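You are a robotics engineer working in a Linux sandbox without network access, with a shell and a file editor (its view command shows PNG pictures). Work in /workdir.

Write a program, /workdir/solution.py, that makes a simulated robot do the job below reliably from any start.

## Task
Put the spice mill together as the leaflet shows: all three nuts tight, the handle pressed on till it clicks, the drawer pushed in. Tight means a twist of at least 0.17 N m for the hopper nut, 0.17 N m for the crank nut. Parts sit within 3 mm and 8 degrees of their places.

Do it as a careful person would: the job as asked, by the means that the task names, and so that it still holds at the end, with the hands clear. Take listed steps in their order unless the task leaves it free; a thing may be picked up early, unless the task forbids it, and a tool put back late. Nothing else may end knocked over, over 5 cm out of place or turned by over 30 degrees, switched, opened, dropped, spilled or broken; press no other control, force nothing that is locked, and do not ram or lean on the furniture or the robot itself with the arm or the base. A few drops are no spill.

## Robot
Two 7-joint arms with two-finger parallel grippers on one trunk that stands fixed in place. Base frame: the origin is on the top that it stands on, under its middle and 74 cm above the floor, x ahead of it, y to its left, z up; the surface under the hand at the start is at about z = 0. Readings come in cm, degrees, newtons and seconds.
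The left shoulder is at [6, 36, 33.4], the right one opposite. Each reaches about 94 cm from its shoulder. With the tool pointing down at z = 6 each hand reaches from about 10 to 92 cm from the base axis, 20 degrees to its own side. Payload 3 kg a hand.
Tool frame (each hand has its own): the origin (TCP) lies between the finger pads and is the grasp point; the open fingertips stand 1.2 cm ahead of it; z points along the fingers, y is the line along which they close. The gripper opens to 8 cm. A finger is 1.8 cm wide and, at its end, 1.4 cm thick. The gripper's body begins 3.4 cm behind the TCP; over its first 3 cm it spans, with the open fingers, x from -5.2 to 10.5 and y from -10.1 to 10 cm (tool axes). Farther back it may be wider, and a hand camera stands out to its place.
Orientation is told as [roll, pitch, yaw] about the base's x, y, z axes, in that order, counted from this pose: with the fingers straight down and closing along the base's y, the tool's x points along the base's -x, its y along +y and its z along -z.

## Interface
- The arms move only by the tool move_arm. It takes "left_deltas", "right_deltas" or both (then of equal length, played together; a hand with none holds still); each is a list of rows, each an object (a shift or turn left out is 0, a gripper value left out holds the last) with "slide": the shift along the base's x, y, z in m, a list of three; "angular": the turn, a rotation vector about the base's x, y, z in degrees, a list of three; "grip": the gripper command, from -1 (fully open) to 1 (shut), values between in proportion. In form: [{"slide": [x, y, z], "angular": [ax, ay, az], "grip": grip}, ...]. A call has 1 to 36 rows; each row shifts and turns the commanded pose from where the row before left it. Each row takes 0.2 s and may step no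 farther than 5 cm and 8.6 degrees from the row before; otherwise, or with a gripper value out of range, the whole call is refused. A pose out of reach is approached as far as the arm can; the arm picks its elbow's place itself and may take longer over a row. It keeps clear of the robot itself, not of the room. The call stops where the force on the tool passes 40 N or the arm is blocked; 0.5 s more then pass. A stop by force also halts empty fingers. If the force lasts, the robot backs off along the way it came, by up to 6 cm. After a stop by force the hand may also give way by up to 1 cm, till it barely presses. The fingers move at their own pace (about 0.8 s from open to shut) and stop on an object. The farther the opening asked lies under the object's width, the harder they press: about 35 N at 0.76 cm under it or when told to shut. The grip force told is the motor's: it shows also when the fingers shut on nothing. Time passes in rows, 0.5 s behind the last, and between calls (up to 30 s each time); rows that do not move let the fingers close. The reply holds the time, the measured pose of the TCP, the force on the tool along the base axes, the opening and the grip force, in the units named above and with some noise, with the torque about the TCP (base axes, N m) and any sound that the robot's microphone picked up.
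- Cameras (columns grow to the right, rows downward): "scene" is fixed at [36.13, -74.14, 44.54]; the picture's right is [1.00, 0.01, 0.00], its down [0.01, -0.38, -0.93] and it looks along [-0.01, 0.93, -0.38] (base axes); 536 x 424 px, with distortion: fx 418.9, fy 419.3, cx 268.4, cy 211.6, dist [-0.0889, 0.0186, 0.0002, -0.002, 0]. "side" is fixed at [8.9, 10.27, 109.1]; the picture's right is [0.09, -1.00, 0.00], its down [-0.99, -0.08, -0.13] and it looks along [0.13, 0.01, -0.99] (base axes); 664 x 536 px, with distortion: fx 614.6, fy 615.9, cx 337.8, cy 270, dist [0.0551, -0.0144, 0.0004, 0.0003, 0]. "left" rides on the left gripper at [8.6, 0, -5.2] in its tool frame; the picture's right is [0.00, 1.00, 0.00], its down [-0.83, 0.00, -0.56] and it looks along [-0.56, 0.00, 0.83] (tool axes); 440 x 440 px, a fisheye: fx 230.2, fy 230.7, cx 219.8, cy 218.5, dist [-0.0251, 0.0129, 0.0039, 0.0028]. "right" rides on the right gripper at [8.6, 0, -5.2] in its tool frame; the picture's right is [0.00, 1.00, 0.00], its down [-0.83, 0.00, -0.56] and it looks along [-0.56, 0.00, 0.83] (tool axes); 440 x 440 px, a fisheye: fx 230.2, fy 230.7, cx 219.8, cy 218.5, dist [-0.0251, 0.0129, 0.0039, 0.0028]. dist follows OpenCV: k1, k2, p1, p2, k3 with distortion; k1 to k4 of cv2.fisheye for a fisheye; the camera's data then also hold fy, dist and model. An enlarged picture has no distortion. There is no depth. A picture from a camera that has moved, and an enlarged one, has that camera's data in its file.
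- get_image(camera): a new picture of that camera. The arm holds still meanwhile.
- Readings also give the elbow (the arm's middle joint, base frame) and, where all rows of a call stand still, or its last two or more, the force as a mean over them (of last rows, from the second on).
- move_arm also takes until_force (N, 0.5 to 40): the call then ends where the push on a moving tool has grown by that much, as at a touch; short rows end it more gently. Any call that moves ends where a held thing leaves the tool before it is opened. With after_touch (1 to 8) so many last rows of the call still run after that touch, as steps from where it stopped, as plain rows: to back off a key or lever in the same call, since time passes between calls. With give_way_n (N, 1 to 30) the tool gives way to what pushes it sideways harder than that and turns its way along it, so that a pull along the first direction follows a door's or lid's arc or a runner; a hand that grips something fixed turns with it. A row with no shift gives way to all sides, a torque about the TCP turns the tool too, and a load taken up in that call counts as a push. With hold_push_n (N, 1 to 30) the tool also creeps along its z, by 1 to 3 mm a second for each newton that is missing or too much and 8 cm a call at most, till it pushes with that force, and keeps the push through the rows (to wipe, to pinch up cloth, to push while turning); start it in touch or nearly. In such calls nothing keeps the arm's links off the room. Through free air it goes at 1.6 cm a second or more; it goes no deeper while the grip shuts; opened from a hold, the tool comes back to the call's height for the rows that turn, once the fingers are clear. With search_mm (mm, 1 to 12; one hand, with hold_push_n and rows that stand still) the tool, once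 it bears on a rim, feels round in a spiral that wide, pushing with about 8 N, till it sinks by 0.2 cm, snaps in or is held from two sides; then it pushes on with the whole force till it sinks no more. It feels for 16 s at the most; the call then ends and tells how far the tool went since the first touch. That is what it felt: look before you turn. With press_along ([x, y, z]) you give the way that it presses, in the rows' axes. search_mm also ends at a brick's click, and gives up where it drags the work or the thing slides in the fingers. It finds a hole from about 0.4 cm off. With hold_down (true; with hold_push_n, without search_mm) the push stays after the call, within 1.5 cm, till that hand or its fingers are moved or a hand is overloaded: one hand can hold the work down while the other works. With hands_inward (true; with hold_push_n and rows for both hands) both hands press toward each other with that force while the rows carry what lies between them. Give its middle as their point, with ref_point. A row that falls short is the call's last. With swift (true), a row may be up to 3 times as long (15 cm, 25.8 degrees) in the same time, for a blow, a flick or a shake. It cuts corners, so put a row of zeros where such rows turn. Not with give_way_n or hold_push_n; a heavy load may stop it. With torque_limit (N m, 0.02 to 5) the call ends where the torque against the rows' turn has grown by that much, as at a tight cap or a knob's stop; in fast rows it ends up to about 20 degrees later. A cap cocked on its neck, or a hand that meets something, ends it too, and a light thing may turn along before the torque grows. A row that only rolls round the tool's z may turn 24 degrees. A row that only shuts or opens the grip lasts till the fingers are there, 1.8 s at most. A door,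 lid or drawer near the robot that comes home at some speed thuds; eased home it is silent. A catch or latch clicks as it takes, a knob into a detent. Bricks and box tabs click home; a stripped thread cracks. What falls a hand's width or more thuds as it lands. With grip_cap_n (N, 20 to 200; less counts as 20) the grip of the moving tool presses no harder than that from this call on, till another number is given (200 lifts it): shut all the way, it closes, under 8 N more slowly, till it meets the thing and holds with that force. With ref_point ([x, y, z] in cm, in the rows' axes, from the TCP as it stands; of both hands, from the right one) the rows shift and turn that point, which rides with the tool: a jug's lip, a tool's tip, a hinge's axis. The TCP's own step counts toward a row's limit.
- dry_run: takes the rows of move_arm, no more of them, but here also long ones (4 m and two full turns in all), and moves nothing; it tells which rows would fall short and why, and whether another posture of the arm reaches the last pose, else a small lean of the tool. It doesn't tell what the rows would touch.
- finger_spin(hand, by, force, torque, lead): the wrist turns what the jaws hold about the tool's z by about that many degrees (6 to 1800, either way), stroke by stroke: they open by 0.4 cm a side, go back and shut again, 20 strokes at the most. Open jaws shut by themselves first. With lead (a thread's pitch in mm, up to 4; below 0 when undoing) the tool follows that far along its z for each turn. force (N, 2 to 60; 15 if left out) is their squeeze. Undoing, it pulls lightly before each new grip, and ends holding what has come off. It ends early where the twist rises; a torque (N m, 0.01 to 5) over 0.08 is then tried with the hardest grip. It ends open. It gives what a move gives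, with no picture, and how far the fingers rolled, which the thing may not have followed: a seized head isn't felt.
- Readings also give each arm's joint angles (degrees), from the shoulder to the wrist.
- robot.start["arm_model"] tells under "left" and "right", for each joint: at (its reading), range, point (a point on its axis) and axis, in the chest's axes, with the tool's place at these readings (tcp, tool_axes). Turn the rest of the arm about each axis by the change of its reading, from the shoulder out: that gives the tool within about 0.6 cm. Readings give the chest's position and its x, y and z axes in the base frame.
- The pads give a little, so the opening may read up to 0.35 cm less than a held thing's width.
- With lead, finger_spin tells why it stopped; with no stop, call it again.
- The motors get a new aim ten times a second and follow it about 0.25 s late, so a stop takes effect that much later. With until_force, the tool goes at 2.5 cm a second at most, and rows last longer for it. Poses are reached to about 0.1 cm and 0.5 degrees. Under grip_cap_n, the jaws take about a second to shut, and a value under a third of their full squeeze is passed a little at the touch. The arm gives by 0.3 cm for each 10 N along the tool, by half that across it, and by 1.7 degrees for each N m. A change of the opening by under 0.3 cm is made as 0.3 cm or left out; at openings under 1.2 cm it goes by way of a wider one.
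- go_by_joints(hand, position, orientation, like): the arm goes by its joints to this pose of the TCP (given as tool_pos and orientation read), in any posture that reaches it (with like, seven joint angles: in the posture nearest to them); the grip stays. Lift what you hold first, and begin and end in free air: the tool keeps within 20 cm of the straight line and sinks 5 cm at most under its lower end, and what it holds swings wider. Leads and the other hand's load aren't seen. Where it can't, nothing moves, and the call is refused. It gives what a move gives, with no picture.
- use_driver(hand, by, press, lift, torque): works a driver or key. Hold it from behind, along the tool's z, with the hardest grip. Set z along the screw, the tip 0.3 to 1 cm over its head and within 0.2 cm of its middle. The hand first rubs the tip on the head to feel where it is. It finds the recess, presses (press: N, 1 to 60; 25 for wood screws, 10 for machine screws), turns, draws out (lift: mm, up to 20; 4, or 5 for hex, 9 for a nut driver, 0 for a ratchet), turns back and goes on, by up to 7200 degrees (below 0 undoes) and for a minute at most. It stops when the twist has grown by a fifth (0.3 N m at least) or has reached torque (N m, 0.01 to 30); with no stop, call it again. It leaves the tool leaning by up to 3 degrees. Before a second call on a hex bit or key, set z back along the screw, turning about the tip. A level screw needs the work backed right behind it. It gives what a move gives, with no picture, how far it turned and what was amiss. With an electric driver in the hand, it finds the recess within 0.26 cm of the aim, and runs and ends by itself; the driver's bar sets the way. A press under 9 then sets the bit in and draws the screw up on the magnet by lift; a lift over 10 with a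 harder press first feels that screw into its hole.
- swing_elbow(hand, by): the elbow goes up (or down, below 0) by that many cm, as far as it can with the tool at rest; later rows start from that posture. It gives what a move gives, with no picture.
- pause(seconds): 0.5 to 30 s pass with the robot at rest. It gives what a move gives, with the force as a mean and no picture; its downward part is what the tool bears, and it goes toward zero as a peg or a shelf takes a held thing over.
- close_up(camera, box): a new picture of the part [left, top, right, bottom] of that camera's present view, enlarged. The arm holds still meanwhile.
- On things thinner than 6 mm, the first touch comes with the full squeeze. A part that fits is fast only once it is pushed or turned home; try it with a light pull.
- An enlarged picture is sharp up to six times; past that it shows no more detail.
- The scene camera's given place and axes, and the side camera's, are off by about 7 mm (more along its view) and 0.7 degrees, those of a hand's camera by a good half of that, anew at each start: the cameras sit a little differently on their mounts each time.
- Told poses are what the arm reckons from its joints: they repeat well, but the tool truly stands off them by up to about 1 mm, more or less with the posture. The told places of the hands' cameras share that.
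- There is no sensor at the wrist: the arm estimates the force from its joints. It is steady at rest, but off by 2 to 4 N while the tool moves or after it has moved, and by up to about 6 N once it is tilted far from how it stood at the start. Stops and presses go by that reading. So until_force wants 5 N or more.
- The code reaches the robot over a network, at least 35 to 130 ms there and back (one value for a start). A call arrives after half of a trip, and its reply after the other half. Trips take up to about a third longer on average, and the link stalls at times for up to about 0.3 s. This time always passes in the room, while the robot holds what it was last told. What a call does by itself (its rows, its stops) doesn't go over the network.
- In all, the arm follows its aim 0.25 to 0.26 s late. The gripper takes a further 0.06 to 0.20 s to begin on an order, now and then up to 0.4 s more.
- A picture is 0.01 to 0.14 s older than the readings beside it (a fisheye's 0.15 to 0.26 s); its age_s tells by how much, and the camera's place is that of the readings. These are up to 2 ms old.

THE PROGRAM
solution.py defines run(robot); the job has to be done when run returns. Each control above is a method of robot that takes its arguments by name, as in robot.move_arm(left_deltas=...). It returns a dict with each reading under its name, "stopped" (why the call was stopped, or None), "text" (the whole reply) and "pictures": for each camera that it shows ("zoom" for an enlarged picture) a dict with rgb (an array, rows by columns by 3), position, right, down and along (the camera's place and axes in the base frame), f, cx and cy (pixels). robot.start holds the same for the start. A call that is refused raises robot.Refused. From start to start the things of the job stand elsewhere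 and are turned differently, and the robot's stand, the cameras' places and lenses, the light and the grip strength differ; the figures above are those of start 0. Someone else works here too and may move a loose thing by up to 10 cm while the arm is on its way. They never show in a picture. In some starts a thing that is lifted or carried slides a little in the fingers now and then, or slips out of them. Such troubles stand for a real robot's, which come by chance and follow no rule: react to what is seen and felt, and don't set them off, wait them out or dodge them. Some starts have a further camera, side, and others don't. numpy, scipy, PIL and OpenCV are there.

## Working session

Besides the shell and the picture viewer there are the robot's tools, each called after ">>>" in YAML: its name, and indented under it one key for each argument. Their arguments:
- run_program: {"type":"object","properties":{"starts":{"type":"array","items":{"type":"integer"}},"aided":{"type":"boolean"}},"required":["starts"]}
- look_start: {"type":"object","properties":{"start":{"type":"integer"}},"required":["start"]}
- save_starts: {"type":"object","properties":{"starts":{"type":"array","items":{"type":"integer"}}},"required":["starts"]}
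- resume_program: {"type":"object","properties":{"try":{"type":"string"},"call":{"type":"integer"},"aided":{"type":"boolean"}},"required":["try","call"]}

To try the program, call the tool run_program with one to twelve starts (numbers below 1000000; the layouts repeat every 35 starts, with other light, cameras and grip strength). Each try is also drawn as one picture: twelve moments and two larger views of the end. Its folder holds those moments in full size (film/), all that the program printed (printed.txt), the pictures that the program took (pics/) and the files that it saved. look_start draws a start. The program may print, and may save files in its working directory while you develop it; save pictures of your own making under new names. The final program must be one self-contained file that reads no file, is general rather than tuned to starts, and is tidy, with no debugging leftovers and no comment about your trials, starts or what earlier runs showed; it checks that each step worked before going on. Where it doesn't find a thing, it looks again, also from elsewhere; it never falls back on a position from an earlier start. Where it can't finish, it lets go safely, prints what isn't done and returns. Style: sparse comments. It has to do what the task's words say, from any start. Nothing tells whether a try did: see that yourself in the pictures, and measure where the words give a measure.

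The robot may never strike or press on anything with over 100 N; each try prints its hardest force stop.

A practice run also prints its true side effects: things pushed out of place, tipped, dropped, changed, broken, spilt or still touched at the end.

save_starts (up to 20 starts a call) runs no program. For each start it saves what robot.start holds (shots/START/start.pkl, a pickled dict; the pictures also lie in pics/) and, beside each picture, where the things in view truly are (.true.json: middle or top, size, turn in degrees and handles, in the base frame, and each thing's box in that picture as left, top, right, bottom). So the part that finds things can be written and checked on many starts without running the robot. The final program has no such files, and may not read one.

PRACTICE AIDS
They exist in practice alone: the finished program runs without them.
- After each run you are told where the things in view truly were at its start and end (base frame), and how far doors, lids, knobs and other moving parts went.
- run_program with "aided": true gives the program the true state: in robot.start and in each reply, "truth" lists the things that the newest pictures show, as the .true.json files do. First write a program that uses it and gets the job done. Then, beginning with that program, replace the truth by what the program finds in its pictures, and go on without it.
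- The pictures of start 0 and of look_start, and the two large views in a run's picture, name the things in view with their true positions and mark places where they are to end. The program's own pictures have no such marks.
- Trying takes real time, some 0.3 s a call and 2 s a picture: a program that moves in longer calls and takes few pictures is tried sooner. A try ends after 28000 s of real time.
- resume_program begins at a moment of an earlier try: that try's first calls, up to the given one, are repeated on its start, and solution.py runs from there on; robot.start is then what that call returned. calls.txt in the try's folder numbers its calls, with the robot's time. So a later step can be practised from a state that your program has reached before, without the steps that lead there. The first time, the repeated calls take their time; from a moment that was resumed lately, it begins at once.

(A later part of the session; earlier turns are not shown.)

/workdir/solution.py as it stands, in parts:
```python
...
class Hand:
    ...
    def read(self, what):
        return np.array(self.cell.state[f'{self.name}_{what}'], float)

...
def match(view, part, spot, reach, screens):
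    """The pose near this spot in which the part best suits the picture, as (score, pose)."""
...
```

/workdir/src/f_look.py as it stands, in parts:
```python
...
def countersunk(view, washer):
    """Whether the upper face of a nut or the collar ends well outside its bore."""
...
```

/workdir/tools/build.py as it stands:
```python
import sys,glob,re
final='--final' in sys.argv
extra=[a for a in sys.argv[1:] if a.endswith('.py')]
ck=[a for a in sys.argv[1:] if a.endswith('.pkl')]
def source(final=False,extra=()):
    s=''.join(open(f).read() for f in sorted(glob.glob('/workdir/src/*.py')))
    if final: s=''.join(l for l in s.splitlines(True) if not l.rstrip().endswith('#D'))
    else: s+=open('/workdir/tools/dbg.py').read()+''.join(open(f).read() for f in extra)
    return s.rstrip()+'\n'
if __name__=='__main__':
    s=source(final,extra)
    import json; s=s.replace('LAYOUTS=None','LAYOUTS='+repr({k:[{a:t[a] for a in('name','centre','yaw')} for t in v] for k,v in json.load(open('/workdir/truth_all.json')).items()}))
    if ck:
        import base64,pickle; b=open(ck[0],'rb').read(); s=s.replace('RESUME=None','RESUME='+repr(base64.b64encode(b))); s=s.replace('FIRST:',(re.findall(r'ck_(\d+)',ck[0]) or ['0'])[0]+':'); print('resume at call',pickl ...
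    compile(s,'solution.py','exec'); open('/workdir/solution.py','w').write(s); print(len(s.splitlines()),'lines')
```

```bash
cd /workdir; echo == 17; awk '/STEP handle/{p=1} /STEP drawer/{p=0} p' runs/057_start17/log.txt | cut -c1-190 | head -70
```

```text
== 17
[1588s #1181] STEP handle pressed on
[1588s #1181] fit plan handle left 2.97 2.6 [-0.35  0.    2.3 ] ypr[180.  90.   0.]
[1593s #1186] sight handle 0.74 [ 29.64 -30.     1.48] ypr[-141.   86. -180.] moved [-0.   -0.12  0.07] ypr[ 0.   0.  -0.1]
[1601s #1191] gripped pos[31.41, -28.53, 1.66] o[0.3, -4.3, -141.0] F[-0.7, -0.4, -1.1] M[0.07, 0.04, 0.09] w2.48 g26.3
[1603s #1194] inspect handle 0.73 change [-0.01  0.08 -0.03] ypr[0. 0. 0.] err 0.2 tilt 94/94
[1609s #1198] showing 0.202
[1609s #1199] sight crank 0.46 [31.33  7.73 14.38] ypr[124.   0.   0.] moved [-0.56  0.06  0.03] ypr[-1.6  0.   0. ]
[1609s #1200] inspect handle 0.76 change [-0.   -0.04 -0.16] ypr[ 1.4 -0.4  0. ] err 0.3 tilt 2/1
[1614s #1205] showing 0.272
[1615s #1207] sight crank 0.67 [31.36  7.87 14.34] ypr[126.1   0.    0. ] moved [ 0.1  -0.09 -0.04] ypr[2.1 0.  0. ]
[1615s #1208] inspect handle 0.73 change [-0.05  0.03  0.07] ypr[0. 0. 0.] err 0.2 tilt 1/0
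[1619s #1213] aligned pos[27.39, 13.65, 19.41] o[98.9, 88.6, 124.6] F[0.7, 1.9, -2.0] M[-0.11, 0.26, 0.3] w2.48 g25.5
[1624s #1217] move_arm says ["stopped in row 5 (left hand): the force on the tool changed by as much as was asked; the commanded pose now lies on the row's line, as far along as the tool got
[1624s #1217] pecked [0. 0. 0.] 0.9 pos[27.33, 13.71, 19.06] o[94.1, 88.3, 120.0] F[0.2, 1.5, -0.4] M[0.03, 0.22, 0.43] w2.48 g26.2
[1631s #1225] move_arm says ["stopped in row 4 (left hand): the force on the tool changed by as much as was asked; the commanded pose now lies on the row's line, as far along as the tool got
[1631s #1225] pecked [0.22 0.   0.  ] 0.89 pos[27.47, 13.75, 19.05] o[86.8, 88.6, 112.5] F[1.1, 1.2, -0.9] M[-0.19, 0.3, 0.32] w2.48 g26.0
[1636s #1230] move_arm says ["stopped in row 5 (left hand): the force on the tool changed by as much as was asked; the commanded pose now lies on the row's line, as far along as the tool got
[1636s #1230] pecked [0.11 0.19 0.  ] 0.92 pos[27.46, 13.88, 19.08] o[87.7, 88.6, 113.4] F[1.0, 1.4, -0.3] M[-0.07, 0.26, 0.4] w2.46 g26.2
[1641s #1235] move_arm says ["stopped in row 4 (left hand): the force on the tool changed by as much as was asked; the commanded pose now lies on the row's line, as far along as the tool got
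[1641s #1235] pecked [-0.11  0.19  0.  ] 0.87 pos[27.23, 13.86, 19.03] o[87.2, 88.6, 112.9] F[0.2, 1.7, 0.4] M[0.0, 0.18, 0.4] w2.46 g26.0
[1647s #1241] move_arm says ["stopped in row 5 (left hand): the force on the tool changed by as much as was asked; the commanded pose now lies on the row's line, as far along as the tool got
[1647s #1241] pecked [-0.22  0.    0.  ] 0.87 pos[27.12, 13.72, 19.03] o[87.7, 88.5, 113.4] F[0.9, 0.7, 0.7] M[-0.01, 0.18, 0.3] w2.46 g26.2
[1654s #1249] move_arm says ["stopped in row 4 (left hand): the force on the tool changed by as much as was asked; the commanded pose now lies on the row's line, as far along as the tool got
[1654s #1249] pecked [-0.11 -0.19  0.  ] 0.89 pos[27.22, 13.51, 19.05] o[93.3, 88.4, 119.1] F[-0.1, 1.0, -0.7] M[-0.09, 0.32, 0.38] w2.46 g25.8
[1658s #1253] move_arm says ["stopped in row 4 (left hand): the force on the tool changed by as much as was asked; the commanded pose now lies on the row's line, as far along as the tool got
[1658s #1253] pecked [ 0.11 -0.19  0.  ] 0.88 pos[27.46, 13.55, 19.04] o[92.9, 88.5, 118.7] F[-0.1, 1.2, 0.1] M[0.0, 0.11, 0.44] w2.46 g26.5
[1663s #1257] move_arm says ["stopped in row 5 (left hand): the force on the tool changed by as much as was asked; the commanded pose now lies on the row's line, as far along as the tool got
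[1663s #1257] pecked [0.42 0.   0.  ] 0.89 pos[27.74, 13.71, 19.05] o[88.9, 88.5, 114.6] F[0.8, 1.4, -0.2] M[-0.02, 0.15, 0.43] w2.46 g25.7
[1670s #1265] move_arm says ["stopped in row 5 (left hand): the force on the tool changed by as much as was asked; the commanded pose now lies on the row's line, as far along as the tool got
[1670s #1265] pecked [0.3 0.3 0. ] 0.89 pos[27.6, 14.03, 19.05] o[106.2, 88.7, 131.9] F[0.9, 0.9, 0.1] M[-0.03, 0.2, 0.3] w2.46 g26.3
[1678s #1273] move_arm says ["stopped in row 4 (left hand): the force on the tool changed by as much as was asked; the commanded pose now lies on the row's line, as far along as the tool got
[1678s #1273] pecked [0.   0.42 0.  ] 0.88 pos[27.35, 14.09, 19.04] o[98.1, 88.4, 124.4] F[1.1, 0.8, -0.7] M[-0.08, 0.32, 0.29] w2.46 g25.9
[1682s #1277] move_arm says ["stopped in row 5 (left hand): the force on the tool changed by as much as was asked; the commanded pose now lies on the row's line, as far along as the tool got
[1682s #1277] pecked [-0.3  0.3  0. ] 0.85 pos[27.02, 14.01, 19.01] o[98.1, 88.4, 124.0] F[0.7, 0.2, 0.4] M[0.02, 0.06, 0.14] w2.46 g26.8
[1688s #1283] move_arm says ["stopped in row 4 (left hand): the force on the tool changed by as much as was asked; the commanded pose now lies on the row's line, as far along as the tool got
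[1688s #1283] pecked [-0.42  0.    0.  ] 0.95 pos[26.86, 13.71, 19.11] o[97.3, 88.5, 123.3] F[-0.2, 0.0, 0.6] M[-0.09, 0.11, 0.27] w2.46 g26.1
[1693s #1289] move_arm says ["stopped in row 4 (left hand): the force on the tool changed by as much as was asked; the commanded pose now lies on the row's line, as far along as the tool got
[1693s #1289] pecked [-0.3 -0.3  0. ] 0.95 pos[27.08, 13.39, 19.11] o[99.4, 88.6, 125.1] F[-0.4, 1.3, 0.5] M[-0.04, 0.19, 0.35] w2.46 g26.0
[1700s #1296] move_arm says ["stopped in row 4 (left hand): the force on the tool changed by as much as was asked; the commanded pose now lies on the row's line, as far along as the tool got
[1700s #1296] pecked [-0.   -0.42  0.  ] 0.94 pos[27.31, 13.3, 19.1] o[91.0, 88.7, 117.0] F[-0.7, 1.6, 0.7] M[-0.06, 0.23, 0.48] w2.46 g26.1
[1704s #1300] move_arm says ["stopped in row 4 (left hand): the force on the tool changed by as much as was asked; the commanded pose now lies on the row's line, as far along as the tool got
[1704s #1300] pecked [ 0.3 -0.3  0. ] 0.94 pos[27.66, 13.4, 19.1] o[95.3, 88.6, 120.7] F[-0.1, 1.6, -0.1] M[-0.04, 0.28, 0.39] w2.46 g26.2
[1705s #1301] FAILED the handle does not go in
[1713s #1310] found case 0.7 0.7 True [1.   0.43 1.  ] FALSE off 8.0 turned 179 [31.  8.]
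[1717s #1313] crank 0.84 [0.   0.06 0.01] ypr[ 1.2 -0.5 -1.7]
[1725s #1317] showing 0.33
[1725s #1318] sight crank 0.77 [30.96  8.38 14.29] ypr[127.6   0.    0. ] moved [ 0.17 -0.1  -0.06] ypr[0.2 0.  0. ]
[1725s #1319] inspect handle 0.72 change [-0.04 -0.   -0.05] ypr[ 1.   1.3 -0.1] err 0.2 tilt 1/1
[1726s #1320] showing 0.364
[1727s #1322] sight crank 0.68 [30.94  8.38 14.28] ypr[127.3   0.    0. ] moved [ 0.02  0.02 -0.01] ypr[-0.3  0.   0. ]
[1727s #1323] inspect handle 0.75 change [ 0.02 -0.03 -0.01] ypr[0. 0. 0.] err 0.2 tilt 1/0
[1729s #1325] aligned pos[26.71, 14.2, 19.44] o[64.4, 87.6, 111.5] F[-1.6, 0.3, -2.1] M[-0.14, 0.2, 0.45] w2.46 g25.6
[1735s #1328] pecked [0. 0. 0.] -0.03 pos[26.72, 14.16, 18.1] o[58.1, 87.3, 105.2] F[-1.7, 0.9, -0.5] M[-0.15, 0.04, 0.51] w2.46 g25.8
[1738s #1329] move_arm says ['heard: snap']
[1738s #1329] pressed 15 0.08 pos[26.71, 14.14, 17.51] o[66.2, 87.5, 113.3] F[-1.9, 1.7, 15.1] M[-0.03, 0.1, 0.54] w2.46 g26.7
[1742s #1333] offset handle 0.79 [0.04 0.07 0.1 ] ypr[-0.1 -0.2 -0.1]
[1742s #1334]   TRUE mill crank rel [ 3.62  0.21 15.5 ] yaw 2 tilt 0 [14.3, 16.7]
[1742s #1334]   TRUE crank handle rel [ 7.26  0.29 16.9 ] yaw -89 tilt 0 [15.1, 18.6]
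[1744s #1335] CHECKPOINT 11
[1744s #1335] STEP crank still along the case
[1750s #1341] crank 0.78 [ 0.02 -0.11  0.19] ypr[ 1.8  0.7 -0.2]
[1750s #1342]   TRUE burr spindle rel [ 0.   0.  10.8] yaw 175 tilt 0 [5.4, 16.2]
[1750s #1342]   TRUE mill crank rel [ 3.62  0.21 15.5 ] yaw 2 tilt 0 [14.3, 16.7]
[1750s #1342]   TRUE crank nut rel [ 0.06  0.08 16.1 ] yaw -164 tilt 0 [15.1, 17.1]
[1753s #1343] CHECKPOINT 12
```

```bash
cd /workdir; python3 tools/build.py; rm -rf bak/src_060; cp -r src bak/src_060
```

```text
2610 lines
```

>>> run_program:
  starts: [13,76,78,79,80,84,88,89,90,91]
  aided: true

```text
start 13: the program ran to its end; ended at 1391 s after 1011 calls; force stops 0; side effects: none; picture: runs/061_start13/film.png
truly, at the start (base frame, cm): spice mill case middle [28.2, 7.7, 5.3], turned 93.0 degrees; burr spindle middle [38.5, 30.0, 6.2], turned -110.0 degrees; burr ring middle [24.5, 24.8, 1.2], turned 80.0 degrees; mill hopper middle [28.3, 45.4, 2.3], turned -13.0 degrees; spindle collar middle [14.8, 19.8, 0.6], turned 57.0 degrees; mill crank middle [46.6, 1.1, 1.2], turned 16.0 degrees; mill drawer middle [35.7, -12.5, 1.9], turned 53.0 degrees; hopper nut middle [11.0, 7.0, 0.7], turned 90.0 degrees; hopper nut middle [39.7, 6.9, 0.7], turned -76.0 degrees; crank nut middle [17.6, -4.8, 1.0], turned 39.0 degrees; crank handle middle [19.3, -11.9, 1.3], turned 19.0 degrees; mill leaflet middle [63.1, 6.2, 13.3], turned -90.0 degrees; spindle holder middle [38.5, 30.0, 0.9], turned -110.0 degrees
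truly, at the end (base frame, cm): spice mill case middle [28.1, 7.6, 5.3], turned 91.0 degrees; burr spindle middle [28.1, 7.6, 10.8], turned -94.0 degrees; burr ring middle [28.1, 7.6, 8.2], turned -28.0 degrees; mill hopper middle [28.1, 7.6, 10.9], turned -88.0 degrees; spindle collar middle [28.1, 7.7, 13.7], turned 87.0 degrees; mill crank middle [27.9, 11.3, 15.5], turned 93.0 degrees; mill drawer middle [30.2, 7.7, 2.9], turned 91.0 degrees; hopper nut middle [27.9, 14.8, 9.7], turned 51.0 degrees; hopper nut middle [28.3, 0.4, 9.7], turned -178.0 degrees; crank nut middle [28.1, 7.7, 16.1], turned -59.0 degrees; crank handle middle [27.7, 14.9, 16.8], turned 27.0 degrees
the spice mill is together

start 76: the program ran to its end; ended at 1510 s after 1107 calls; force stops 1, the hardest at 40 N; side effects: none; picture: runs/061_start76/film.png
truly, at the start (base frame, cm): spice mill case middle [35.0, -3.4, 5.3], turned -90.0 degrees; burr spindle middle [38.1, 17.9, 6.2], turned -109.0 degrees; burr ring middle [41.9, 27.3, 1.2], turned -146.0 degrees; mill hopper middle [12.3, 14.4, 2.3], turned 140.0 degrees; spindle collar middle [17.2, -4.1, 0.6], turned -48.0 degrees; mill crank middle [20.2, -47.5, 1.2], turned 169.0 degrees; mill drawer middle [45.0, -23.7, 1.9], turned -15.0 degrees; hopper nut middle [22.8, -39.4, 0.7], turned -38.0 degrees; hopper nut middle [5.0, -21.3, 0.7], turned -102.0 degrees; crank nut middle [34.1, -33.7, 1.0], turned 87.0 degrees; crank handle middle [18.1, -17.3, 1.3], turned 1.0 degrees; mill leaflet middle [64.0, -9.0, 13.3], turned -92.0 degrees; spindle holder middle [38.1, 17.9, 0.9], turned -109.0 degrees
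truly, at the end (base frame, cm): spice mill case middle [34.8, -3.6, 5.3], turned -90.0 degrees; burr spindle middle [34.8, -3.6, 10.8], turned -10.0 degrees; burr ring middle [34.8, -3.6, 8.2], turned -151.0 degrees; mill hopper middle [34.8, -3.6, 10.9], turned 89.0 degrees; spindle collar middle [34.8, -3.6, 13.7], turned -52.0 degrees; mill crank middle [34.7, -7.3, 15.5], turned -92.0 degrees; mill drawer middle [32.6, -3.4, 2.9], turned -90.0 degrees; hopper nut middle [34.7, -10.8, 9.7], turned -54.0 degrees; hopper nut middle [34.8, 3.6, 9.7], turned -116.0 degrees; crank nut middle [34.8, -3.7, 16.1], turned -39.0 degrees; crank handle middle [34.6, -10.9, 16.8], turned -7.0 degrees
trying again: the crank is not where it was
the spice mill is together

start 78: the program ran to its end; ended at 1315 s after 996 calls; force stops 0; side effects: none; picture: runs/061_start78/film.png
truly, at the start (base frame, cm): spice mill case middle [34.3, 8.5, 5.3], turned -82.0 degrees; burr spindle middle [28.0, 28.6, 6.2], turned -91.0 degrees; burr ring middle [30.6, 50.7, 1.2], turned -39.0 degrees; mill hopper middle [13.7, 5.1, 2.3], turned 86.0 degrees; spindle collar middle [46.8, 20.7, 0.6], turned -117.0 degrees; mill crank middle [54.2, -27.7, 1.2], turned 158.0 degrees; mill drawer middle [31.5, -19.6, 1.9], turned 159.0 degrees; hopper nut middle [3.5, -7.3, 0.7], turned -80.0 degrees; hopper nut middle [19.8, -7.6, 0.7], turned 24.0 degrees; crank nut middle [21.5, -13.9, 1.0], turned 51.0 degrees; crank handle middle [42.8, -17.7, 1.3], turned 79.0 degrees; mill leaflet middle [61.3, 3.0, 13.3], turned -93.0 degrees; spindle holder middle [28.0, 28.6, 0.9], turned -91.0 degrees
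truly, at the end (base frame, cm): spice mill case middle [34.1, 8.4, 5.3], turned -81.0 degrees; burr spindle middle [34.1, 8.4, 10.8], turned 92.0 degrees; burr ring middle [34.1, 8.4, 8.2], turned -81.0 degrees; mill hopper middle [34.1, 8.4, 10.9], turned 99.0 degrees; spindle collar middle [34.1, 8.4, 13.7], turned 137.0 degrees; mill crank middle [34.8, 4.8, 15.5], turned -80.0 degrees; mill drawer middle [32.0, 8.0, 2.9], turned -81.0 degrees; hopper nut middle [32.9, 15.5, 9.7], turned -86.0 degrees; hopper nut middle [35.2, 1.3, 9.7], turned -26.0 degrees; crank nut middle [34.1, 8.3, 16.1], turned 59.0 degrees; crank handle middle [35.4, 1.3, 16.8], turned -71.0 degrees
trying again: the burr ring is not where it was
the spice mill is together

start 79: the program ran to its end; ended at 1438 s after 1055 calls; force stops 0; side effects: none; picture: runs/061_start79/film.png
truly, at the start (base frame, cm): spice mill case middle [39.4, 4.1, 5.3], turned -91.0 degrees; burr spindle middle [28.0, 27.0, 6.2], turned -80.0 degrees; burr ring middle [61.5, 24.9, 1.2], turned 96.0 degrees; mill hopper middle [15.7, 5.1, 2.3], turned -93.0 degrees; spindle collar middle [39.3, 27.2, 0.6], turned 18.0 degrees; mill crank middle [27.0, -12.3, 1.2], turned -116.0 degrees; mill drawer middle [39.4, -14.0, 1.9], turned -83.0 degrees; hopper nut middle [9.3, -18.0, 0.7], turned -53.0 degrees; hopper nut middle [26.0, 7.7, 0.7], turned -170.0 degrees; crank nut middle [40.5, -27.2, 1.0], turned -145.0 degrees; crank handle middle [20.2, -24.5, 1.3], turned 174.0 degrees; mill leaflet middle [59.9, -3.8, 13.3], turned -85.0 degrees; spindle holder middle [28.0, 27.0, 0.9], turned -80.0 degrees
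truly, at the end (base frame, cm): spice mill case middle [39.3, 4.1, 5.3], turned -91.0 degrees; burr spindle middle [39.3, 4.0, 10.8], turned 167.0 degrees; burr ring middle [39.3, 4.0, 8.2], turned -31.0 degrees; mill hopper middle [39.3, 4.0, 10.9], turned -91.0 degrees; spindle collar middle [39.3, 3.9, 13.7], turned -93.0 degrees; mill crank middle [39.2, 0.3, 15.4], turned -92.0 degrees; mill drawer middle [37.1, 4.0, 2.9], turned -91.0 degrees; hopper nut middle [39.2, -3.1, 9.7], turned -60.0 degrees; hopper nut middle [39.4, 11.3, 9.7], turned 132.0 degrees; crank nut middle [39.3, 3.9, 16.1], turned -58.0 degrees; crank handle middle [39.0, -3.3, 16.7], turned 36.0 degrees
trying again: the crank nut is not where it was
trying again: the left hand did not get there: out of reach
the spice mill is together

start 80: the program ran to its end; ended at 1524 s after 1176 calls; force stops 0; side effects: none; picture: runs/061_start80/film.png
truly, at the start (base frame, cm): spice mill case middle [40.3, -1.8, 5.3], turned 6.0 degrees; burr spindle middle [48.2, 26.9, 6.2], turned -90.0 degrees; burr ring middle [38.1, 15.1, 1.2], turned -43.0 degrees; mill hopper middle [20.8, 24.3, 2.3], turned 73.0 degrees; spindle collar middle [34.3, 41.7, 0.6], turned -74.0 degrees; mill crank middle [24.7, 2.2, 1.2], turned 109.0 degrees; mill drawer middle [37.3, -23.0, 1.9], turned -21.0 degrees; hopper nut middle [25.5, -7.4, 0.7], turned 21.0 degrees; hopper nut middle [39.7, -33.8, 0.7], turned -103.0 degrees; crank nut middle [11.2, 6.6, 1.0], turned 74.0 degrees; crank handle middle [22.8, -23.7, 1.3], turned -70.0 degrees; mill leaflet middle [64.2, 9.0, 13.3], turned -89.0 degrees; spindle holder middle [48.2, 26.9, 0.9], turned -90.0 degrees
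truly, at the end (base frame, cm): spice mill case middle [40.2, -2.0, 5.3], turned 7.0 degrees; burr spindle middle [40.3, -2.0, 10.8], turned 178.0 degrees; burr ring middle [40.2, -2.0, 8.2], turned -113.0 degrees; mill hopper middle [40.3, -2.0, 10.9], turned -173.0 degrees; spindle collar middle [40.3, -2.0, 13.7], turned 179.0 degrees; mill crank middle [43.9, -1.6, 15.5], turned 6.0 degrees; mill drawer middle [40.5, -4.1, 2.9], turned 7.0 degrees; hopper nut middle [47.4, -1.1, 9.7], turned 121.0 degrees; hopper nut middle [33.1, -2.9, 9.7], turned -61.0 degrees; crank nut middle [40.4, -2.0, 16.1], turned 74.0 degrees; crank handle middle [47.5, -1.2, 16.8], turned 57.0 degrees
trying again: the handle slipped out of the fingers
trying again: the drawer does not go in
the spice mill is together

start 84: the program ran to its end; ended at 1376 s after 1074 calls; force stops 0; side effects: none; picture: runs/061_start84/film.png
truly, at the start (base frame, cm): spice mill case middle [34.8, 0.0, 5.3], turned -83.0 degrees; burr spindle middle [35.4, 15.2, 6.2], turned -79.0 degrees; burr ring middle [39.6, 40.2, 1.2], turned -130.0 degrees; mill hopper middle [16.5, -8.0, 2.3], turned -85.0 degrees; spindle collar middle [38.0, 33.1, 0.6], turned -48.0 degrees; mill crank middle [20.5, -48.0, 1.2], turned -45.0 degrees; mill drawer middle [44.0, -26.6, 1.9], turned 135.0 degrees; hopper nut middle [47.2, 7.8, 0.7], turned -10.0 degrees; hopper nut middle [21.6, -34.7, 0.7], turned 5.0 degrees; crank nut middle [22.8, -27.3, 1.0], turned 169.0 degrees; crank handle middle [29.7, -19.3, 1.3], turned -167.0 degrees; mill leaflet middle [64.1, -8.7, 13.3], turned -91.0 degrees; spindle holder middle [35.4, 15.2, 0.9], turned -79.0 degrees
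truly, at the end (base frame, cm): spice mill case middle [34.9, 0.0, 5.3], turned -84.0 degrees; burr spindle middle [34.9, 0.0, 10.8], turned 178.0 degrees; burr ring middle [34.9, 0.0, 8.2], turned 156.0 degrees; mill hopper middle [35.0, 0.0, 10.9], turned -84.0 degrees; spindle collar middle [35.0, 0.0, 13.7], turned 154.0 degrees; mill crank middle [35.4, -3.6, 15.5], turned -84.0 degrees; mill drawer middle [32.8, -0.1, 2.9], turned -84.0 degrees; hopper nut middle [34.1, 7.2, 9.7], turned -100.0 degrees; hopper nut middle [35.7, -7.1, 9.7], turned 11.0 degrees; crank nut middle [35.0, 0.0, 16.1], turned -108.0 degrees; crank handle middle [35.8, -7.2, 16.8], turned -100.0 degrees
trying again: the fingers missed the hopper nut
the spice mill is together

start 88: the program ran to its end; ended at 1553 s after 1218 calls; force stops 0; side effects: none; picture: runs/061_start88/film.png
truly, at the start (base frame, cm): spice mill case middle [39.4, -2.6, 5.3], turned -96.0 degrees; burr spindle middle [36.2, 16.2, 6.2], turned -88.0 degrees; burr ring middle [47.6, 14.1, 1.2], turned 113.0 degrees; mill hopper middle [19.0, 20.9, 2.3], turned 60.0 degrees; spindle collar middle [44.1, 26.8, 0.6], turned 174.0 degrees; mill crank middle [28.8, -35.9, 1.2], turned 15.0 degrees; mill drawer middle [43.9, -23.3, 1.9], turned 21.0 degrees; hopper nut middle [32.8, -19.4, 0.7], turned 101.0 degrees; hopper nut middle [22.7, -27.3, 0.7], turned 83.0 degrees; crank nut middle [18.0, -42.0, 1.0], turned 37.0 degrees; crank handle middle [24.0, -21.3, 1.3], turned 124.0 degrees; mill leaflet middle [63.5, 0.1, 13.3], turned -93.0 degrees; spindle holder middle [36.2, 16.2, 0.9], turned -88.0 degrees
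truly, at the end (base frame, cm): spice mill case middle [39.4, -2.4, 5.3], turned -97.0 degrees; burr spindle middle [39.4, -2.5, 10.8], turned 169.0 degrees; burr ring middle [39.5, -2.4, 8.2], turned 23.0 degrees; mill hopper middle [39.4, -2.5, 10.9], turned 83.0 degrees; spindle collar middle [39.4, -2.5, 13.7], turned 133.0 degrees; mill crank middle [39.2, -6.2, 15.5], turned -94.0 degrees; mill drawer middle [37.3, -2.3, 2.9], turned -97.0 degrees; hopper nut middle [40.3, 4.7, 9.7], turned 61.0 degrees; hopper nut middle [38.6, -9.6, 9.7], turned -136.0 degrees; crank nut middle [39.4, -2.6, 16.1], turned -170.0 degrees; crank handle middle [38.9, -9.8, 16.8], turned 14.0 degrees
the spice mill is together

start 89: the program ran to its end; ended at 1361 s after 1012 calls; force stops 0; side effects: none; picture: runs/061_start89/film.png
truly, at the start (base frame, cm): spice mill case middle [40.0, 7.3, 5.3], turned -77.0 degrees; burr spindle middle [43.6, 23.6, 6.2], turned -68.0 degrees; burr ring middle [12.2, 5.8, 1.2], turned 163.0 degrees; mill hopper middle [23.4, 33.7, 2.3], turned 101.0 degrees; spindle collar middle [59.1, 25.3, 0.6], turned 38.0 degrees; mill crank middle [41.5, -23.8, 1.2], turned 32.0 degrees; mill drawer middle [42.8, -11.5, 1.9], turned -2.0 degrees; hopper nut middle [20.6, -4.8, 0.7], turned 99.0 degrees; hopper nut middle [30.2, -20.5, 0.7], turned 111.0 degrees; crank nut middle [30.4, -9.0, 1.0], turned 76.0 degrees; crank handle middle [10.9, -22.0, 1.3], turned -8.0 degrees; spindle holder middle [43.6, 23.6, 0.9], turned -68.0 degrees; mill leaflet middle [62.5, -1.5, 13.3], turned -87.0 degrees
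truly, at the end (base frame, cm): spice mill case middle [39.8, 7.3, 5.3], turned -78.0 degrees; burr spindle middle [39.8, 7.3, 10.8], turned 92.0 degrees; burr ring middle [39.8, 7.4, 8.2], turned 162.0 degrees; mill hopper middle [39.8, 7.3, 10.9], turned 102.0 degrees; spindle collar middle [39.8, 7.3, 13.7], turned -34.0 degrees; mill crank middle [40.5, 3.7, 15.5], turned -79.0 degrees; mill drawer middle [37.7, 7.0, 2.9], turned -78.0 degrees; hopper nut middle [41.3, 0.3, 9.7], turned 46.0 degrees; hopper nut middle [38.4, 14.4, 9.7], turned 123.0 degrees; crank nut middle [39.8, 7.2, 16.1], turned 94.0 degrees; crank handle middle [41.2, 0.2, 16.8], turned -90.0 degrees
the spice mill is together

start 90: the program ran to its end; ended at 1298 s after 1003 calls; force stops 0; side effects: none; picture: runs/061_start90/film.png
truly, at the start (base frame, cm): spice mill case middle [38.9, -9.5, 5.3], turned -143.0 degrees; burr spindle middle [31.8, 13.2, 6.2], turned -71.0 degrees; burr ring middle [51.5, 30.2, 1.2], turned 28.0 degrees; mill hopper middle [27.5, 31.2, 2.3], turned 82.0 degrees; spindle collar middle [21.2, 7.3, 0.6], turned -127.0 degrees; mill crank middle [21.3, -35.5, 1.2], turned -13.0 degrees; mill drawer middle [31.5, -49.3, 1.9], turned 68.0 degrees; hopper nut middle [19.4, -19.4, 0.7], turned -162.0 degrees; hopper nut middle [18.0, -3.6, 0.7], turned -36.0 degrees; crank nut middle [31.3, -33.1, 1.0], turned -154.0 degrees; crank handle middle [22.3, -28.3, 1.3], turned -5.0 degrees; mill leaflet middle [63.3, -5.4, 13.3], turned -92.0 degrees; spindle holder middle [31.8, 13.2, 0.9], turned -71.0 degrees
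truly, at the end (base frame, cm): spice mill case middle [38.7, -9.4, 5.3], turned -143.0 degrees; burr spindle middle [38.7, -9.5, 10.8], turned 26.0 degrees; burr ring middle [38.7, -9.5, 8.2], turned -23.0 degrees; mill hopper middle [38.7, -9.4, 10.9], turned 37.0 degrees; spindle collar middle [38.7, -9.4, 13.7], turned 134.0 degrees; mill crank middle [35.8, -11.6, 15.5], turned -145.0 degrees; mill drawer middle [37.3, -7.8, 2.9], turned -143.0 degrees; hopper nut middle [44.5, -5.1, 9.7], turned -154.0 degrees; hopper nut middle [33.0, -13.8, 9.7], turned -69.0 degrees; crank nut middle [38.7, -9.5, 16.1], turned 104.0 degrees; crank handle middle [32.8, -13.7, 16.8], turned 166.0 degrees
the spice mill is together

start 91: the program ran to its end; ended at 1747 s after 1313 calls; force stops 2, the hardest at 40 N; side effects: none; picture: runs/061_start91/film.png
truly, at the start (base frame, cm): spice mill case middle [34.8, -8.1, 5.3], turned 1.0 degrees; burr spindle middle [26.8, 10.2, 6.2], turned -82.0 degrees; burr ring middle [39.8, 14.5, 1.2], turned 36.0 degrees; mill hopper middle [21.9, 25.0, 2.3], turned 121.0 degrees; spindle collar middle [16.4, 5.2, 0.6], turned -153.0 degrees; mill crank middle [20.8, -41.7, 1.2], turned -5.0 degrees; mill drawer middle [36.7, -33.2, 1.9], turned 84.0 degrees; hopper nut middle [25.4, -21.9, 0.7], turned 91.0 degrees; hopper nut middle [40.5, -22.0, 0.7], turned -157.0 degrees; crank nut middle [9.7, -15.4, 1.0], turned -80.0 degrees; crank handle middle [16.0, -9.2, 1.3], turned -88.0 degrees; mill leaflet middle [58.4, -21.1, 13.3], turned -91.0 degrees; spindle holder middle [26.8, 10.2, 0.9], turned -82.0 degrees
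truly, at the end (base frame, cm): spice mill case middle [35.0, -8.1, 5.3], turned 0.0 degrees; burr spindle middle [35.0, -8.1, 10.8], turned -12.0 degrees; burr ring middle [35.0, -8.1, 8.2], turned 0.0 degrees; mill hopper middle [35.0, -8.1, 10.9], turned 0.0 degrees; spindle collar middle [35.1, -8.1, 13.7], turned 144.0 degrees; mill crank middle [38.7, -8.0, 15.4], turned 2.0 degrees; mill drawer middle [34.9, -10.3, 2.9], turned 0.0 degrees; hopper nut middle [27.8, -8.2, 9.7], turned 123.0 degrees; hopper nut middle [42.2, -8.1, 9.7], turned -131.0 degrees; crank nut middle [35.1, -8.1, 16.1], turned -168.0 degrees; crank handle middle [42.4, -7.9, 16.7], turned 37.0 degrees
trying again: the fingers met something beside the nut
trying again: the fingers met something beside the nut
the spice mill is together
```

```bash
cd /workdir; f(){ grep -vE "twists|stroke |showing" runs/061_start$1/log.txt | grep -B$3 -A$4 -E "$2" | sed -E 's/the commanded pose.*//; s/\(the readings are.*//' | cut -c1-170; }; echo == 91; f 91 "FAILED" 4 1; echo == 76; f 76 "passed its limit" 3 2; echo == 79; f 79 "out of reach" 5 2; echo == 84; f 84 FAILED 4 3
```

```text
== 91
[239s #204] sight case 0.74 [34.93 -8.15  0.03] ypr[1.2 0.  0. ] moved [ 0.15 -0.14  0.03] ypr[0.2 0.  0. ]
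[423s #318] sight case 0.76 [34.98 -8.15 -0.  ] ypr[1. 0. 0.] moved [ 0.05 -0.   -0.03] ypr[-0.2  0.   0. ]
[423s #319] NUTYAW hopper nut -127 [34.98 -8.15]
[453s #340] move_arm says ['stopped in row 4 (left hand): the force on the tool passed its limit at 40 N 
[453s #340] FAILED the fingers met something beside the nut
[458s #348] found case 0.76 0.76 True [0.98 0.45 1.  ] RIGHT off 0.3 turned 0 [35. -8.]
--
[1014s #775] sight case 0.66 [35.06 -8.08 -0.03] ypr[0. 0. 0.] moved [-0.02  0.13 -0.04] ypr[0. 0. 0.]
[1235s #921] sight case 0.73 [35.13 -8.17  0.01] ypr[0. 0. 0.] moved [ 0.07 -0.09  0.04] ypr[0. 0. 0.]
[1235s #922] NUTYAW crank nut -168 [35.13 -8.17]
[1267s #944] move_arm says ['stopped in row 10 (right hand): the force on the tool passed its limit at 40 N 
[1267s #944] FAILED the fingers met something beside the nut
[1277s #954] found case 0.65 0.6 True [0.98 0.42 1.  ] RIGHT off 0.3 turned 1 [35. -8.]
== 76
[295s #244] offset hopper nut 0.79 [-0.05  0.    0.55] ypr[-0.4 -0.1 -0.2]
[295s #245]   TRUE hopper nut rel [ 7.2  0.  10.4] yaw 66 tilt 0 [9.7, 11.0]
[299s #249] sight case 0.67 [34.82 -3.38 -0.  ] ypr[-89.8   0.    0. ] moved [ 0.06 -0.03 -0.02] ypr[0. 0. 0.]
[405s #293] move_arm says ['stopped in row 2 (right hand): the force on the tool passed its limit at 40 N 
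[516s #388] sight case 0.68 [34.75 -3.49 -0.01] ypr[-90.7   0.    0. ] moved [ 0.11 -0.07 -0.01] ypr[-0.9  0.   0. ]
[516s #389] NUTYAW hopper nut 36 [34.75 -3.49]
== 79
[1271s #936] CHECKPOINT 12
[1271s #936] STEP drawer pushed in
[1271s #936] shift drawer left 1.31 [ 39.16 -18.05   2.57] ypr[ 6.6 40.   0. ] [43.13 34.34  0.  ] ypr[-60.   0.   0.]
[1289s #943] sight drawer 0.79 [ 36.24 -14.28  -0.  ] ypr[-83.7   0.    0. ] moved [-0.06  0.06  0.  ] ypr[-0.3  0.   0. ]
[1298s #950] gripped pos[39.34, -18.06, 2.81] o[-0.1, 39.5, 6.3] F[8.0, -1.1, 21.7] M[0.27, -1.26, -0.02] w0.36 g42.1
[1299s #951] FAILED the left hand did not get there: out of reach
[1309s #961] found case 0.66 0.67 True [1.   0.41 0.96] RIGHT off 0.1 turned 180 [39.  4.]
[1319s #967] inspect drawer 0.73 change [0.14 0.   0.21] ypr[0. 0. 0.] err 0.2 tilt 0/0
== 84
[492s #392] fit plan hopper nut left 1.34 2.4 [-0.  -0.   1.4] ypr[-140.    0.    0.]
[499s #398] sight hopper nut 0.76 [47.17  7.76 -0.  ] ypr[-4.1  0.   0. ] moved [-0.07 -0.14 -0.  ] ypr[0. 0. 0.]
[503s #399] MOVED hopper nut 5.2 [49.2, 12.5, 0.7] -13.0 0 [[47.0, 8.0, 1.0], [38.0, -46.0, 54.0]]
[508s #404] gripped pos[47.16, 7.74, 1.43] o[0.2, 0.2, -143.9] F[-1.7, -1.4, -0.8] M[0.19, -0.17, -0.06] w0.0 g23.3
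[509s #405] FAILED the fingers missed the hopper nut
[520s #416] found case 0.76 0.77 True [0.97 0.44 1.  ] RIGHT off 0.3 turned 1 [35. -0.]
[523s #420] found hopper nut 0.7 0.71 True [1.   0.94 1.  ] FALSE off 5.0 turned 0 [49. 12.]
[523s #420] fit plan hopper nut left 0.71 2.4 [0.  0.  1.4] ypr[-40.   0.   0.]
```

```bash
cd /workdir; python3 tools/build.py --final; cp solution.py /tmp/final.py; python3 - <<'EOF'
import ast,re,collections
s=open('/tmp/final.py').read(); t=ast.parse(s)
names=collections.Counter(re.findall(r'[A-Za-z_]\w*',s))
defs=[n.name for n in ast.walk(t) if isinstance(n,(ast.FunctionDef,ast.ClassDef))]
for n in t.body:
    if isinstance(n,ast.Assign):
        for x in ast.walk(n.targets[0]):
            if isinstance(x,ast.Name): defs.append(x.id)
print('unused',[d for d in defs if names[d]<2])
for f in ast.walk(t):
    if isinstance(f,ast.FunctionDef):
        st=collections.Counter(x.id for x in ast.walk(f) if isinstance(x,ast.Name) and isinstance(x.ctx,ast.Load))
        un=[x.id for x in ast.walk(f) if isinstance(x,ast.Name) and isinstance(x.ctx,ast.Store) and not st[x.id] and x.id!='_']
        un+=[a.arg for a in f.args.args if not st[a.arg] and a.arg not in('self','_')]
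        if un: print(f.name,un)
print('long',[(i+1,len(l)) for i,l in enumerate(s.splitlines()) if len(l)>125])
print([w for w in names if re.match('(?i)dbg|log$|tlog|ylog|fmt|brief|watch|pickle|time$|open$',w)])
EOF
python3 -m pyflakes /tmp/final.py 2>&1 | head; sed -n 1,30p /tmp/final.py; python3 tools/build.py
```

```text
2428 lines
unused []
calibrate ['score']
measure_square ['score']
point_crank ['crank']
locate ['first']
long [(180, 127), (833, 126), (850, 132), (1053, 127), (1101, 128), (1118, 128), (1185, 126), (1204, 130), (2278, 128)]
['log', 'open']
python3.13: No module named pyflakes
"""Assembles the spice mill with two arms. Lengths are in cm, angles in degrees."""
import collections
import contextlib
import copy
import functools
import itertools

import cv2
import numpy as np
from scipy.spatial.transform import Rotation

X, Y, Z = np.eye(3)
DOWN = np.diag([-1.0, 1.0, -1.0, 1.0])
HANDS = ('left', 'right')


class Failed(Exception):
    """A step did not work out."""


# ---------------------------------------------------------------- geometry

def best(scored):
    return scored[0]


def norm(v):
    return np.linalg.norm(v, axis=-1)


2610 lines
```

```bash
cd /workdir; cat src/i_drawer.py
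```

```text
# ---------------------------------------------------------------- the drawer

DRAWER_SEAT, DRAWER_OUT, DRAWER_HALF = at(0, FRONT, SILL), 10.2, 5.6


def drawer_fitting(cell):
    way = [(0, -DRAWER_OUT, 3), (0, -DRAWER_OUT, 0.15), (0, -DRAWER_HALF, 0.15)]
    return Fitting(cell.case, [DRAWER_SEAT], (-30, -15, 0, 15, 30, 45), way)


def pressing(point, way, R):
    """The tool's pose with these axes at which the shut fingers, going this way, meet a face at this point."""
    spheres = finger_spheres(0)
    tips = spheres[spheres[:, 2] > -1]
    reach = ((tips[:, :3] - 0.6 * Z) @ R.T @ way + tips[:, 3]).max()
    return frame(point - reach * way - 0.6 * R[:, 2], R)


def plan_closings(cell):
    """Ways to push the drawer home by its knob, as (cost, hand, first pose, last pose, posture).

    Before the robot's stand there may be room only if the fingers start steep and flatten out.
    """
    case = cell.case.pose
    way, knob = case[:3, 1], apply(case @ DRAWER_SEAT, (0, -2.85, 1.92))
    tilts = [(270, 45, 45), (270, 25, 45), (270, 12, 43), (270, 58, 58), (90, 15, 15), (90, 23, 23), (90, 31, 31)]
    rooms = [(hand, hand.room(0, (cell.parts['drawer'],), alone=True)) for hand in cell.hands]
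    for swing, (yaw, *both), (hand, room) in itertools.product((0, -15, 15, -30, 30), tilts, rooms):
        start, T = (pressing(knob - out * way, way, (case @ at(yaw=swing, roll=tilt) @ at(yaw=yaw) @ DOWN)[:3, :3])
                    for out, tilt in zip((DRAWER_HALF + 1.2, 0), both))
        plan = room.follow([shifted(start, 4 * Z), start, shifted(T, 0.2 * way)])
        if plan:
            yield plan[0] + (abs(swing) + np.ptp(both)) / 100, hand, start, T, plan[1][0]


def start_drawer(cell, part):
    """Slides the drawer half way in."""
    empty_hands(cell)
    fitting = drawer_fitting(cell)
    move = fetch(cell, part, fitting)
    hand, way = move.hand, cell.case.pose[:3, 1]
    home = line_up(move, cell.case, fitting.way[1])
    # Held a little low, the drawer's back end slides on the plinth, which is level with the opening's floor.
    tries = [(0, 0)] + [(x, z) for z in (-0.1, -0.35) for x in (0, 0.11, -0.11, 0.22, -0.22, 0.33, -0.33)]
    offsets = [x * cell.case.pose[:3, 0] + z * Z for x, z in tries]
    started = peck_in(hand, shifted(home, (2 - DRAWER_OUT) * way), way, offsets, 0.4)
    T = shifted(started, (DRAWER_OUT - 2 - DRAWER_HALF) * way)
    hand.touch(T, 0.3, 8)
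    log('slid', (hand.pose - T)[:3, 3].round(2), brief(cell.state, hand.name))  #D
    out = DRAWER_HALF + (T - hand.pose)[:3, 3] @ way
    if out > DRAWER_HALF + 0.6:
        raise Failed('the drawer does not go in')
    part.seat = at(y=-out) @ DRAWER_SEAT
    let_go(hand, cell.case.pose @ part.seat, move.width + 1.2, retreat(hand.pose))
    tlog(cell, part)  #D


def fit_drawer(cell, part):
    if part.seat is None:
        start_drawer(cell, part)
    plans = sorted(plan_closings(cell), key=best)
    if not plans:
        raise Failed('no way to push the drawer')
    _, hand, start, T, q = plans[min(part.pushes // 2, len(plans) - 1)]
    way = cell.case.pose[:3, 1]
    part.pushes += 1
    park(hand.other)
    hand.grip(0)
    hand.travel(q, shifted(start, 4 * Z))
    hand.line(start, 1.0)
    met = hand.touch(T, 0.2, 11) or hand.touch(shifted(T, 1.5 * way), 0.15, 10)
    log('closed', (hand.pose - T)[:3, 3] @ way, brief(cell.state, hand.name), fmt(inv(cell.case.pose) @ T @ DOWN))  #D
    part.seat = DRAWER_SEAT
    part.pose = cell.case.pose @ part.seat
    hand.way_out.append(start)
    hand.back_out()
    hand.grip(8)
    yaws = yaw_of(cell.case.pose) + np.array([30, 150, 60, 120, 0, 180, 90, -20, 200])
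    hand = look_at(cell, part.pose[:3, 3] + 2 * Z, 26, 28, yaws)
    sight(hand, cell.case)
    out = offset_along(hand, part, -way, DRAWER_HALF + 1)
    tlog(cell, part)  #D
    if out > 0.2 or not met:
        raise Failed('the drawer is not home')


# ---------------------------------------------------------------- making room round the case

def has_room(cell, pose):
    """Whether the mill can be built and its drawer put in with the case at this pose."""
    if not 25 < pose[0, 3] < 46 or min(norm((pose[:3, 3] - hand.arm.shoulder)[:2]) for hand in cell.hands) < 27:
        return False
    lane = np.concatenate([apply(pose @ at(y=-out) @ DRAWER_SEAT, DRAWER.mesh.points) for out in (3, 7, DRAWER_OUT)])
    if gap(cell.stand + cell.parts['holder'].blocks + cell.parts['leaflet'].blocks, lane) < 3:
        return False
    parts = cell.parts
    cell.parts = {'case': Part(MILL, pose), 'drawer': Part(DRAWER), 'holder': parts['holder'], 'leaflet': parts['leaflet']}
    try:
        fitting = drawer_fitting(cell)
        plans = [hand.room(DRAWER.spread(width), alone=True).follow(way_in(fitting, DRAWER_SEAT, grasp))
                 for hand in cell.hands for grasp, width in grasps(DRAWER, fitting.pitches)]
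        return sum(plan[0] < 2.5 for plan in plans if plan) >= 2 and any(plan[0] < 2.5 for plan in plan_closings(cell))
    finally:
        cell.parts = parts


def swept(route):
    outline = np.concatenate([lifted(oblong(9.5, 6.6), 0.5), lifted(oblong(8.7, 5.5), CASE_TOP)])
    outline = np.linspace(outline, outline[[1, 2, 3, 0, 5, 6, 7, 4]], 12).reshape(-1, 3)
    return np.concatenate([apply(blend(A, B, s), outline) for A, B in zip(route, route[1:])
                           for s in np.linspace(0, 1, int(norm((A - B)[:3, 3]) / 1.5) + 2)])


def plan_room(cell, stuck):
    """The easiest route for the case to a place with room, or None, and the loose parts that lie in its way."""
    start, plans = cell.case.pose, []
    loose = [part for part in cell.loose if part.kind is not SPINDLE and part not in stuck]
    low = [blk for part in (cell.parts['holder'], *stuck) for blk in part.blocks]
    things = [cell.stand + cell.parts['leaflet'].blocks, low] + [part.blocks for part in loose]
    now = np.array([gap(blocks, swept([start, start])) for blocks in things])
    wanted = np.minimum(now - 0.3, [4, 2.3] + [4] * len(loose))
    for shift in grid(26, 2):
        goal = shifted(start, shift)
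        if 26 < goal[0, 3] < 45:
            crowded = [gap(blocks, swept([goal, goal])) for blocks in things] < wanted
            for via in ([], [shifted(start, shift * X)], [shifted(start, shift * Y)]) if not crowded[:2].any() else ():
                route = [start, *via, goal]
                points = swept(route)
                hit = crowded | ([gap(blocks, points) for blocks in things] < np.minimum(wanted, 1.8))
                if not hit[:2].any():
                    length = np.abs(shift).sum() + 1 if via else norm(shift)
                    plans.append((length + 10 * hit.sum(), route, list(itertools.compress(loose, hit[2:]))))
    suits = {}
    for _, route, in_way in sorted(plans, key=best):
        goal = route[-1]
        key = tuple(goal[:2, 3].round(1))
        if key not in suits:
            suits[key] = all(has_room(cell, shifted(goal, error)) for error in (0 * X, X, -X, Y, -Y))
        if suits[key] and plan_drag(cell, route):
            return route, in_way
    return None, []


def plan_drag(cell, route):
    """A hand, its pose on the case and its first posture for drawing the case along this route, or None."""
    plans = []
    for hand, yaw in itertools.product(cell.hands, range(30, 360, 60)):
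        hook = at(z=CASE_TOP - 0.15, yaw=yaw) @ DOWN
        poses = [pose @ hook for pose in route]
        plan = hand.room(1.3, (cell.case,), alone=True).follow([back(poses[0], 6), *poses, back(poses[-1], 6)])
        if plan:
            sideways = max(abs(unit((B - A)[:3, 3]) @ A[:3, 0]) for A, B in zip(poses, poses[1:]))
            plans.append((plan[0] + 3 * sideways ** 2, hand, hook, plan[1][0]))
    return min(plans, key=best, default=None)


def drag_case(cell, route):
    """Draws the bare case along by two fingers in its pocket, lifting them where they begin to wedge it down."""
    _, hand, hook, q = plan_drag(cell, route)
    park(hand.other)
    hand.grip(0)
    hand.travel(q, back(cell.case.pose @ hook, 6))
    sight(hand, cell.case)
    T = cell.case.pose @ hook
    hand.line(back(T, 2.5))
    if hand.touch(T, 0.4, 10) and norm((hand.pose - T)[:3, 3]) > 0.5:
        raise Failed('the fingers do not go into the pocket')
    hand.settle(T)
    hand.grip(1.3)
    hand.way_out = []
    for pose in route[1:]:
        for _ in range(int(norm((pose @ hook - hand.pose)[:2, 3]) * 2) + 4):
            left = (pose @ hook - hand.pose)[:3, 3] * (1, 1, 0)
            if norm(left) < 0.3:
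                break
            rise = np.clip(0.025 * (hand.read('force')[2] + 3), -0.1, 0.4) - max(0, (hand.pose - T)[2, 3] - 0.5)
            hand.play(hand.rows(frame(hand.pose[:3, 3] + unit(left) * min(norm(left), 1) + rise * Z, T[:3, :3]), 0.4))
            log('drag', brief(cell.state, hand.name))  #D
    cell.place(cell.case, shifted(cell.case.pose, (hand.pose - T)[:3, 3] * (1, 1, 0)))
    hand.grip(0)
    hand.play([{'slide': [0, 0, 0.01]}] * 6)
    sight(hand, cell.case, 1.5)


def make_room(cell, case):
    """Moves the case if the drawer would not go in where it stands, as far as that can be done."""
    stuck = []
    for _ in range(12):
        route, in_way = (None, []) if has_room(cell, case.pose) else plan_room(cell, stuck)
        if not route:
            return
        log('room', [T[:2, 3].round().tolist() for T in route], [part.kind.name for part in in_way])  #D
        reserved = [block(blend(A, B, s) @ at(z=5), (9.5, 6.6, 5)) for A, B in zip(route, route[1:]) for s in (0.3, 0.6, 1)]
        if not in_way:
            drag_case(cell, route)
        elif not any(clear(cell, part, reserved) for clear in (put_aside, push_out) for part in in_way):
            stuck += in_way
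```

```bash
cd /workdir; grep -nE '^.{126,}$' src/*.py | grep -v '#D$' | cut -c1-170; cat src/a_geom.py | sed -n 20,200p
```

```text
src/b_arm.py:81:        return (q[..., 0] / 90) ** 4 + (q[..., 2] / 70) ** 2 + (q[..., 4] / 110) ** 2 + 2 * near_limit.sum(-1) + stretched ** 2
src/d_parts.py:187:        return [usual] + [rest for rest in self.kind.rests if rest is not usual and self.tumbled and self.kind is not SPINDLE]
src/d_parts.py:204:               for hx, hy, y, low, high in ((1.0, 0.72, 0.66, -0.7, 1.25), (1.15, 0.8, 1.5, -1.8, -0.6), (1.2, 1.0, 1.9, -4, -1.7))]
src/e_robot.py:205:        walls = [slab(50, 150, 0, 150, x=123.5)] + [slab(150, 50, 0, 150, y=side * (y + 50)) for side, y in self.sides.items()]
src/f_look.py:47:    points = washer.middle + washer.kind.middle[2] * Z + lifted(circle(1), 0)[:, None] * (BORES[washer.kind] + margins[:, None])
src/f_look.py:65:    found = search(view, part.mesh, poses, grid(reach, reach / 6, np.eye(3)[:2 + perched]), reach / 6, screens, 1 + 2 * perched)
src/f_look.py:136:                 for pitches in (range(-8, 9, 4), range(12, 40, 5), range(-37, -11, 5), range(42, 90, 6), range(-84, -40, 6))]
src/f_look.py:157:    pairs = [(a[0] + b[0] / 2 + norm(a[2] - b[2]) / 100, a[2], b[2]) for a in stations for b in stations if norm(a[1] - b[1]) > 7]
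src/j_find.py:150:        lesser = [other for other in known if cell.unseen and other.kind.radius < part.kind.radius and other.kind is not HOLDER]

# ---------------------------------------------------------------- geometry

def best(scored):
    return scored[0]


def norm(v):
    return np.linalg.norm(v, axis=-1)


def unit(v):
    return v / (norm(v)[..., None] + 1e-12)


def wrap(angle, period=360):
    return (angle + period / 2) % period - period / 2


def about(axis, angle):
    """Rotation matrices about the coordinate axis 0, 1 or 2."""
    a = np.radians(angle)
    j, k = (axis + 1) % 3, (axis + 2) % 3
    R = np.zeros(np.shape(a) + (3, 3))
    R[..., axis, axis] = 1
    R[..., j, j] = R[..., k, k] = np.cos(a)
    R[..., k, j] = np.sin(a)
    R[..., j, k] = -np.sin(a)
    return R


def frame(p, R):
    T = np.eye(4)
    T[:3, :3], T[:3, 3] = R, p
    return T


def at(x=0.0, y=0.0, z=0.0, yaw=0.0, pitch=0.0, roll=0.0):
    return frame((x, y, z), about(2, yaw) @ about(1, pitch) @ about(0, roll))


def inv(T):
    return frame(-T[:3, 3] @ T[:3, :3], T[:3, :3].T)


def apply(T, points):
    return np.asarray(points, float) @ T[:3, :3].T + T[:3, 3]


def shifted(T, by):
    return frame(T[:3, 3] + by, T[:3, :3])


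def turn(vector):
    return Rotation.from_rotvec(vector, degrees=True).as_matrix()


def turn_between(A, B):
    return Rotation.from_matrix(B[:3, :3] @ A[:3, :3].T).as_rotvec(degrees=True)


def alike(A, B, shift, angle):
    return norm((A - B)[:3, 3]) < shift and norm(turn_between(A, B)) < angle


def angle_between(a, b):
    return np.degrees(np.arctan2(norm(np.cross(a, b)), np.dot(a, b)))


def heading(v):
    return np.degrees(np.arctan2(v[1], v[0]))


def yaw_of(T):
    return heading(T[:3, 0])


def blend(A, B, s):
    return frame(A[:3, 3] + s * (B[:3, 3] - A[:3, 3]), turn(s * turn_between(A, B)) @ A[:3, :3])
```

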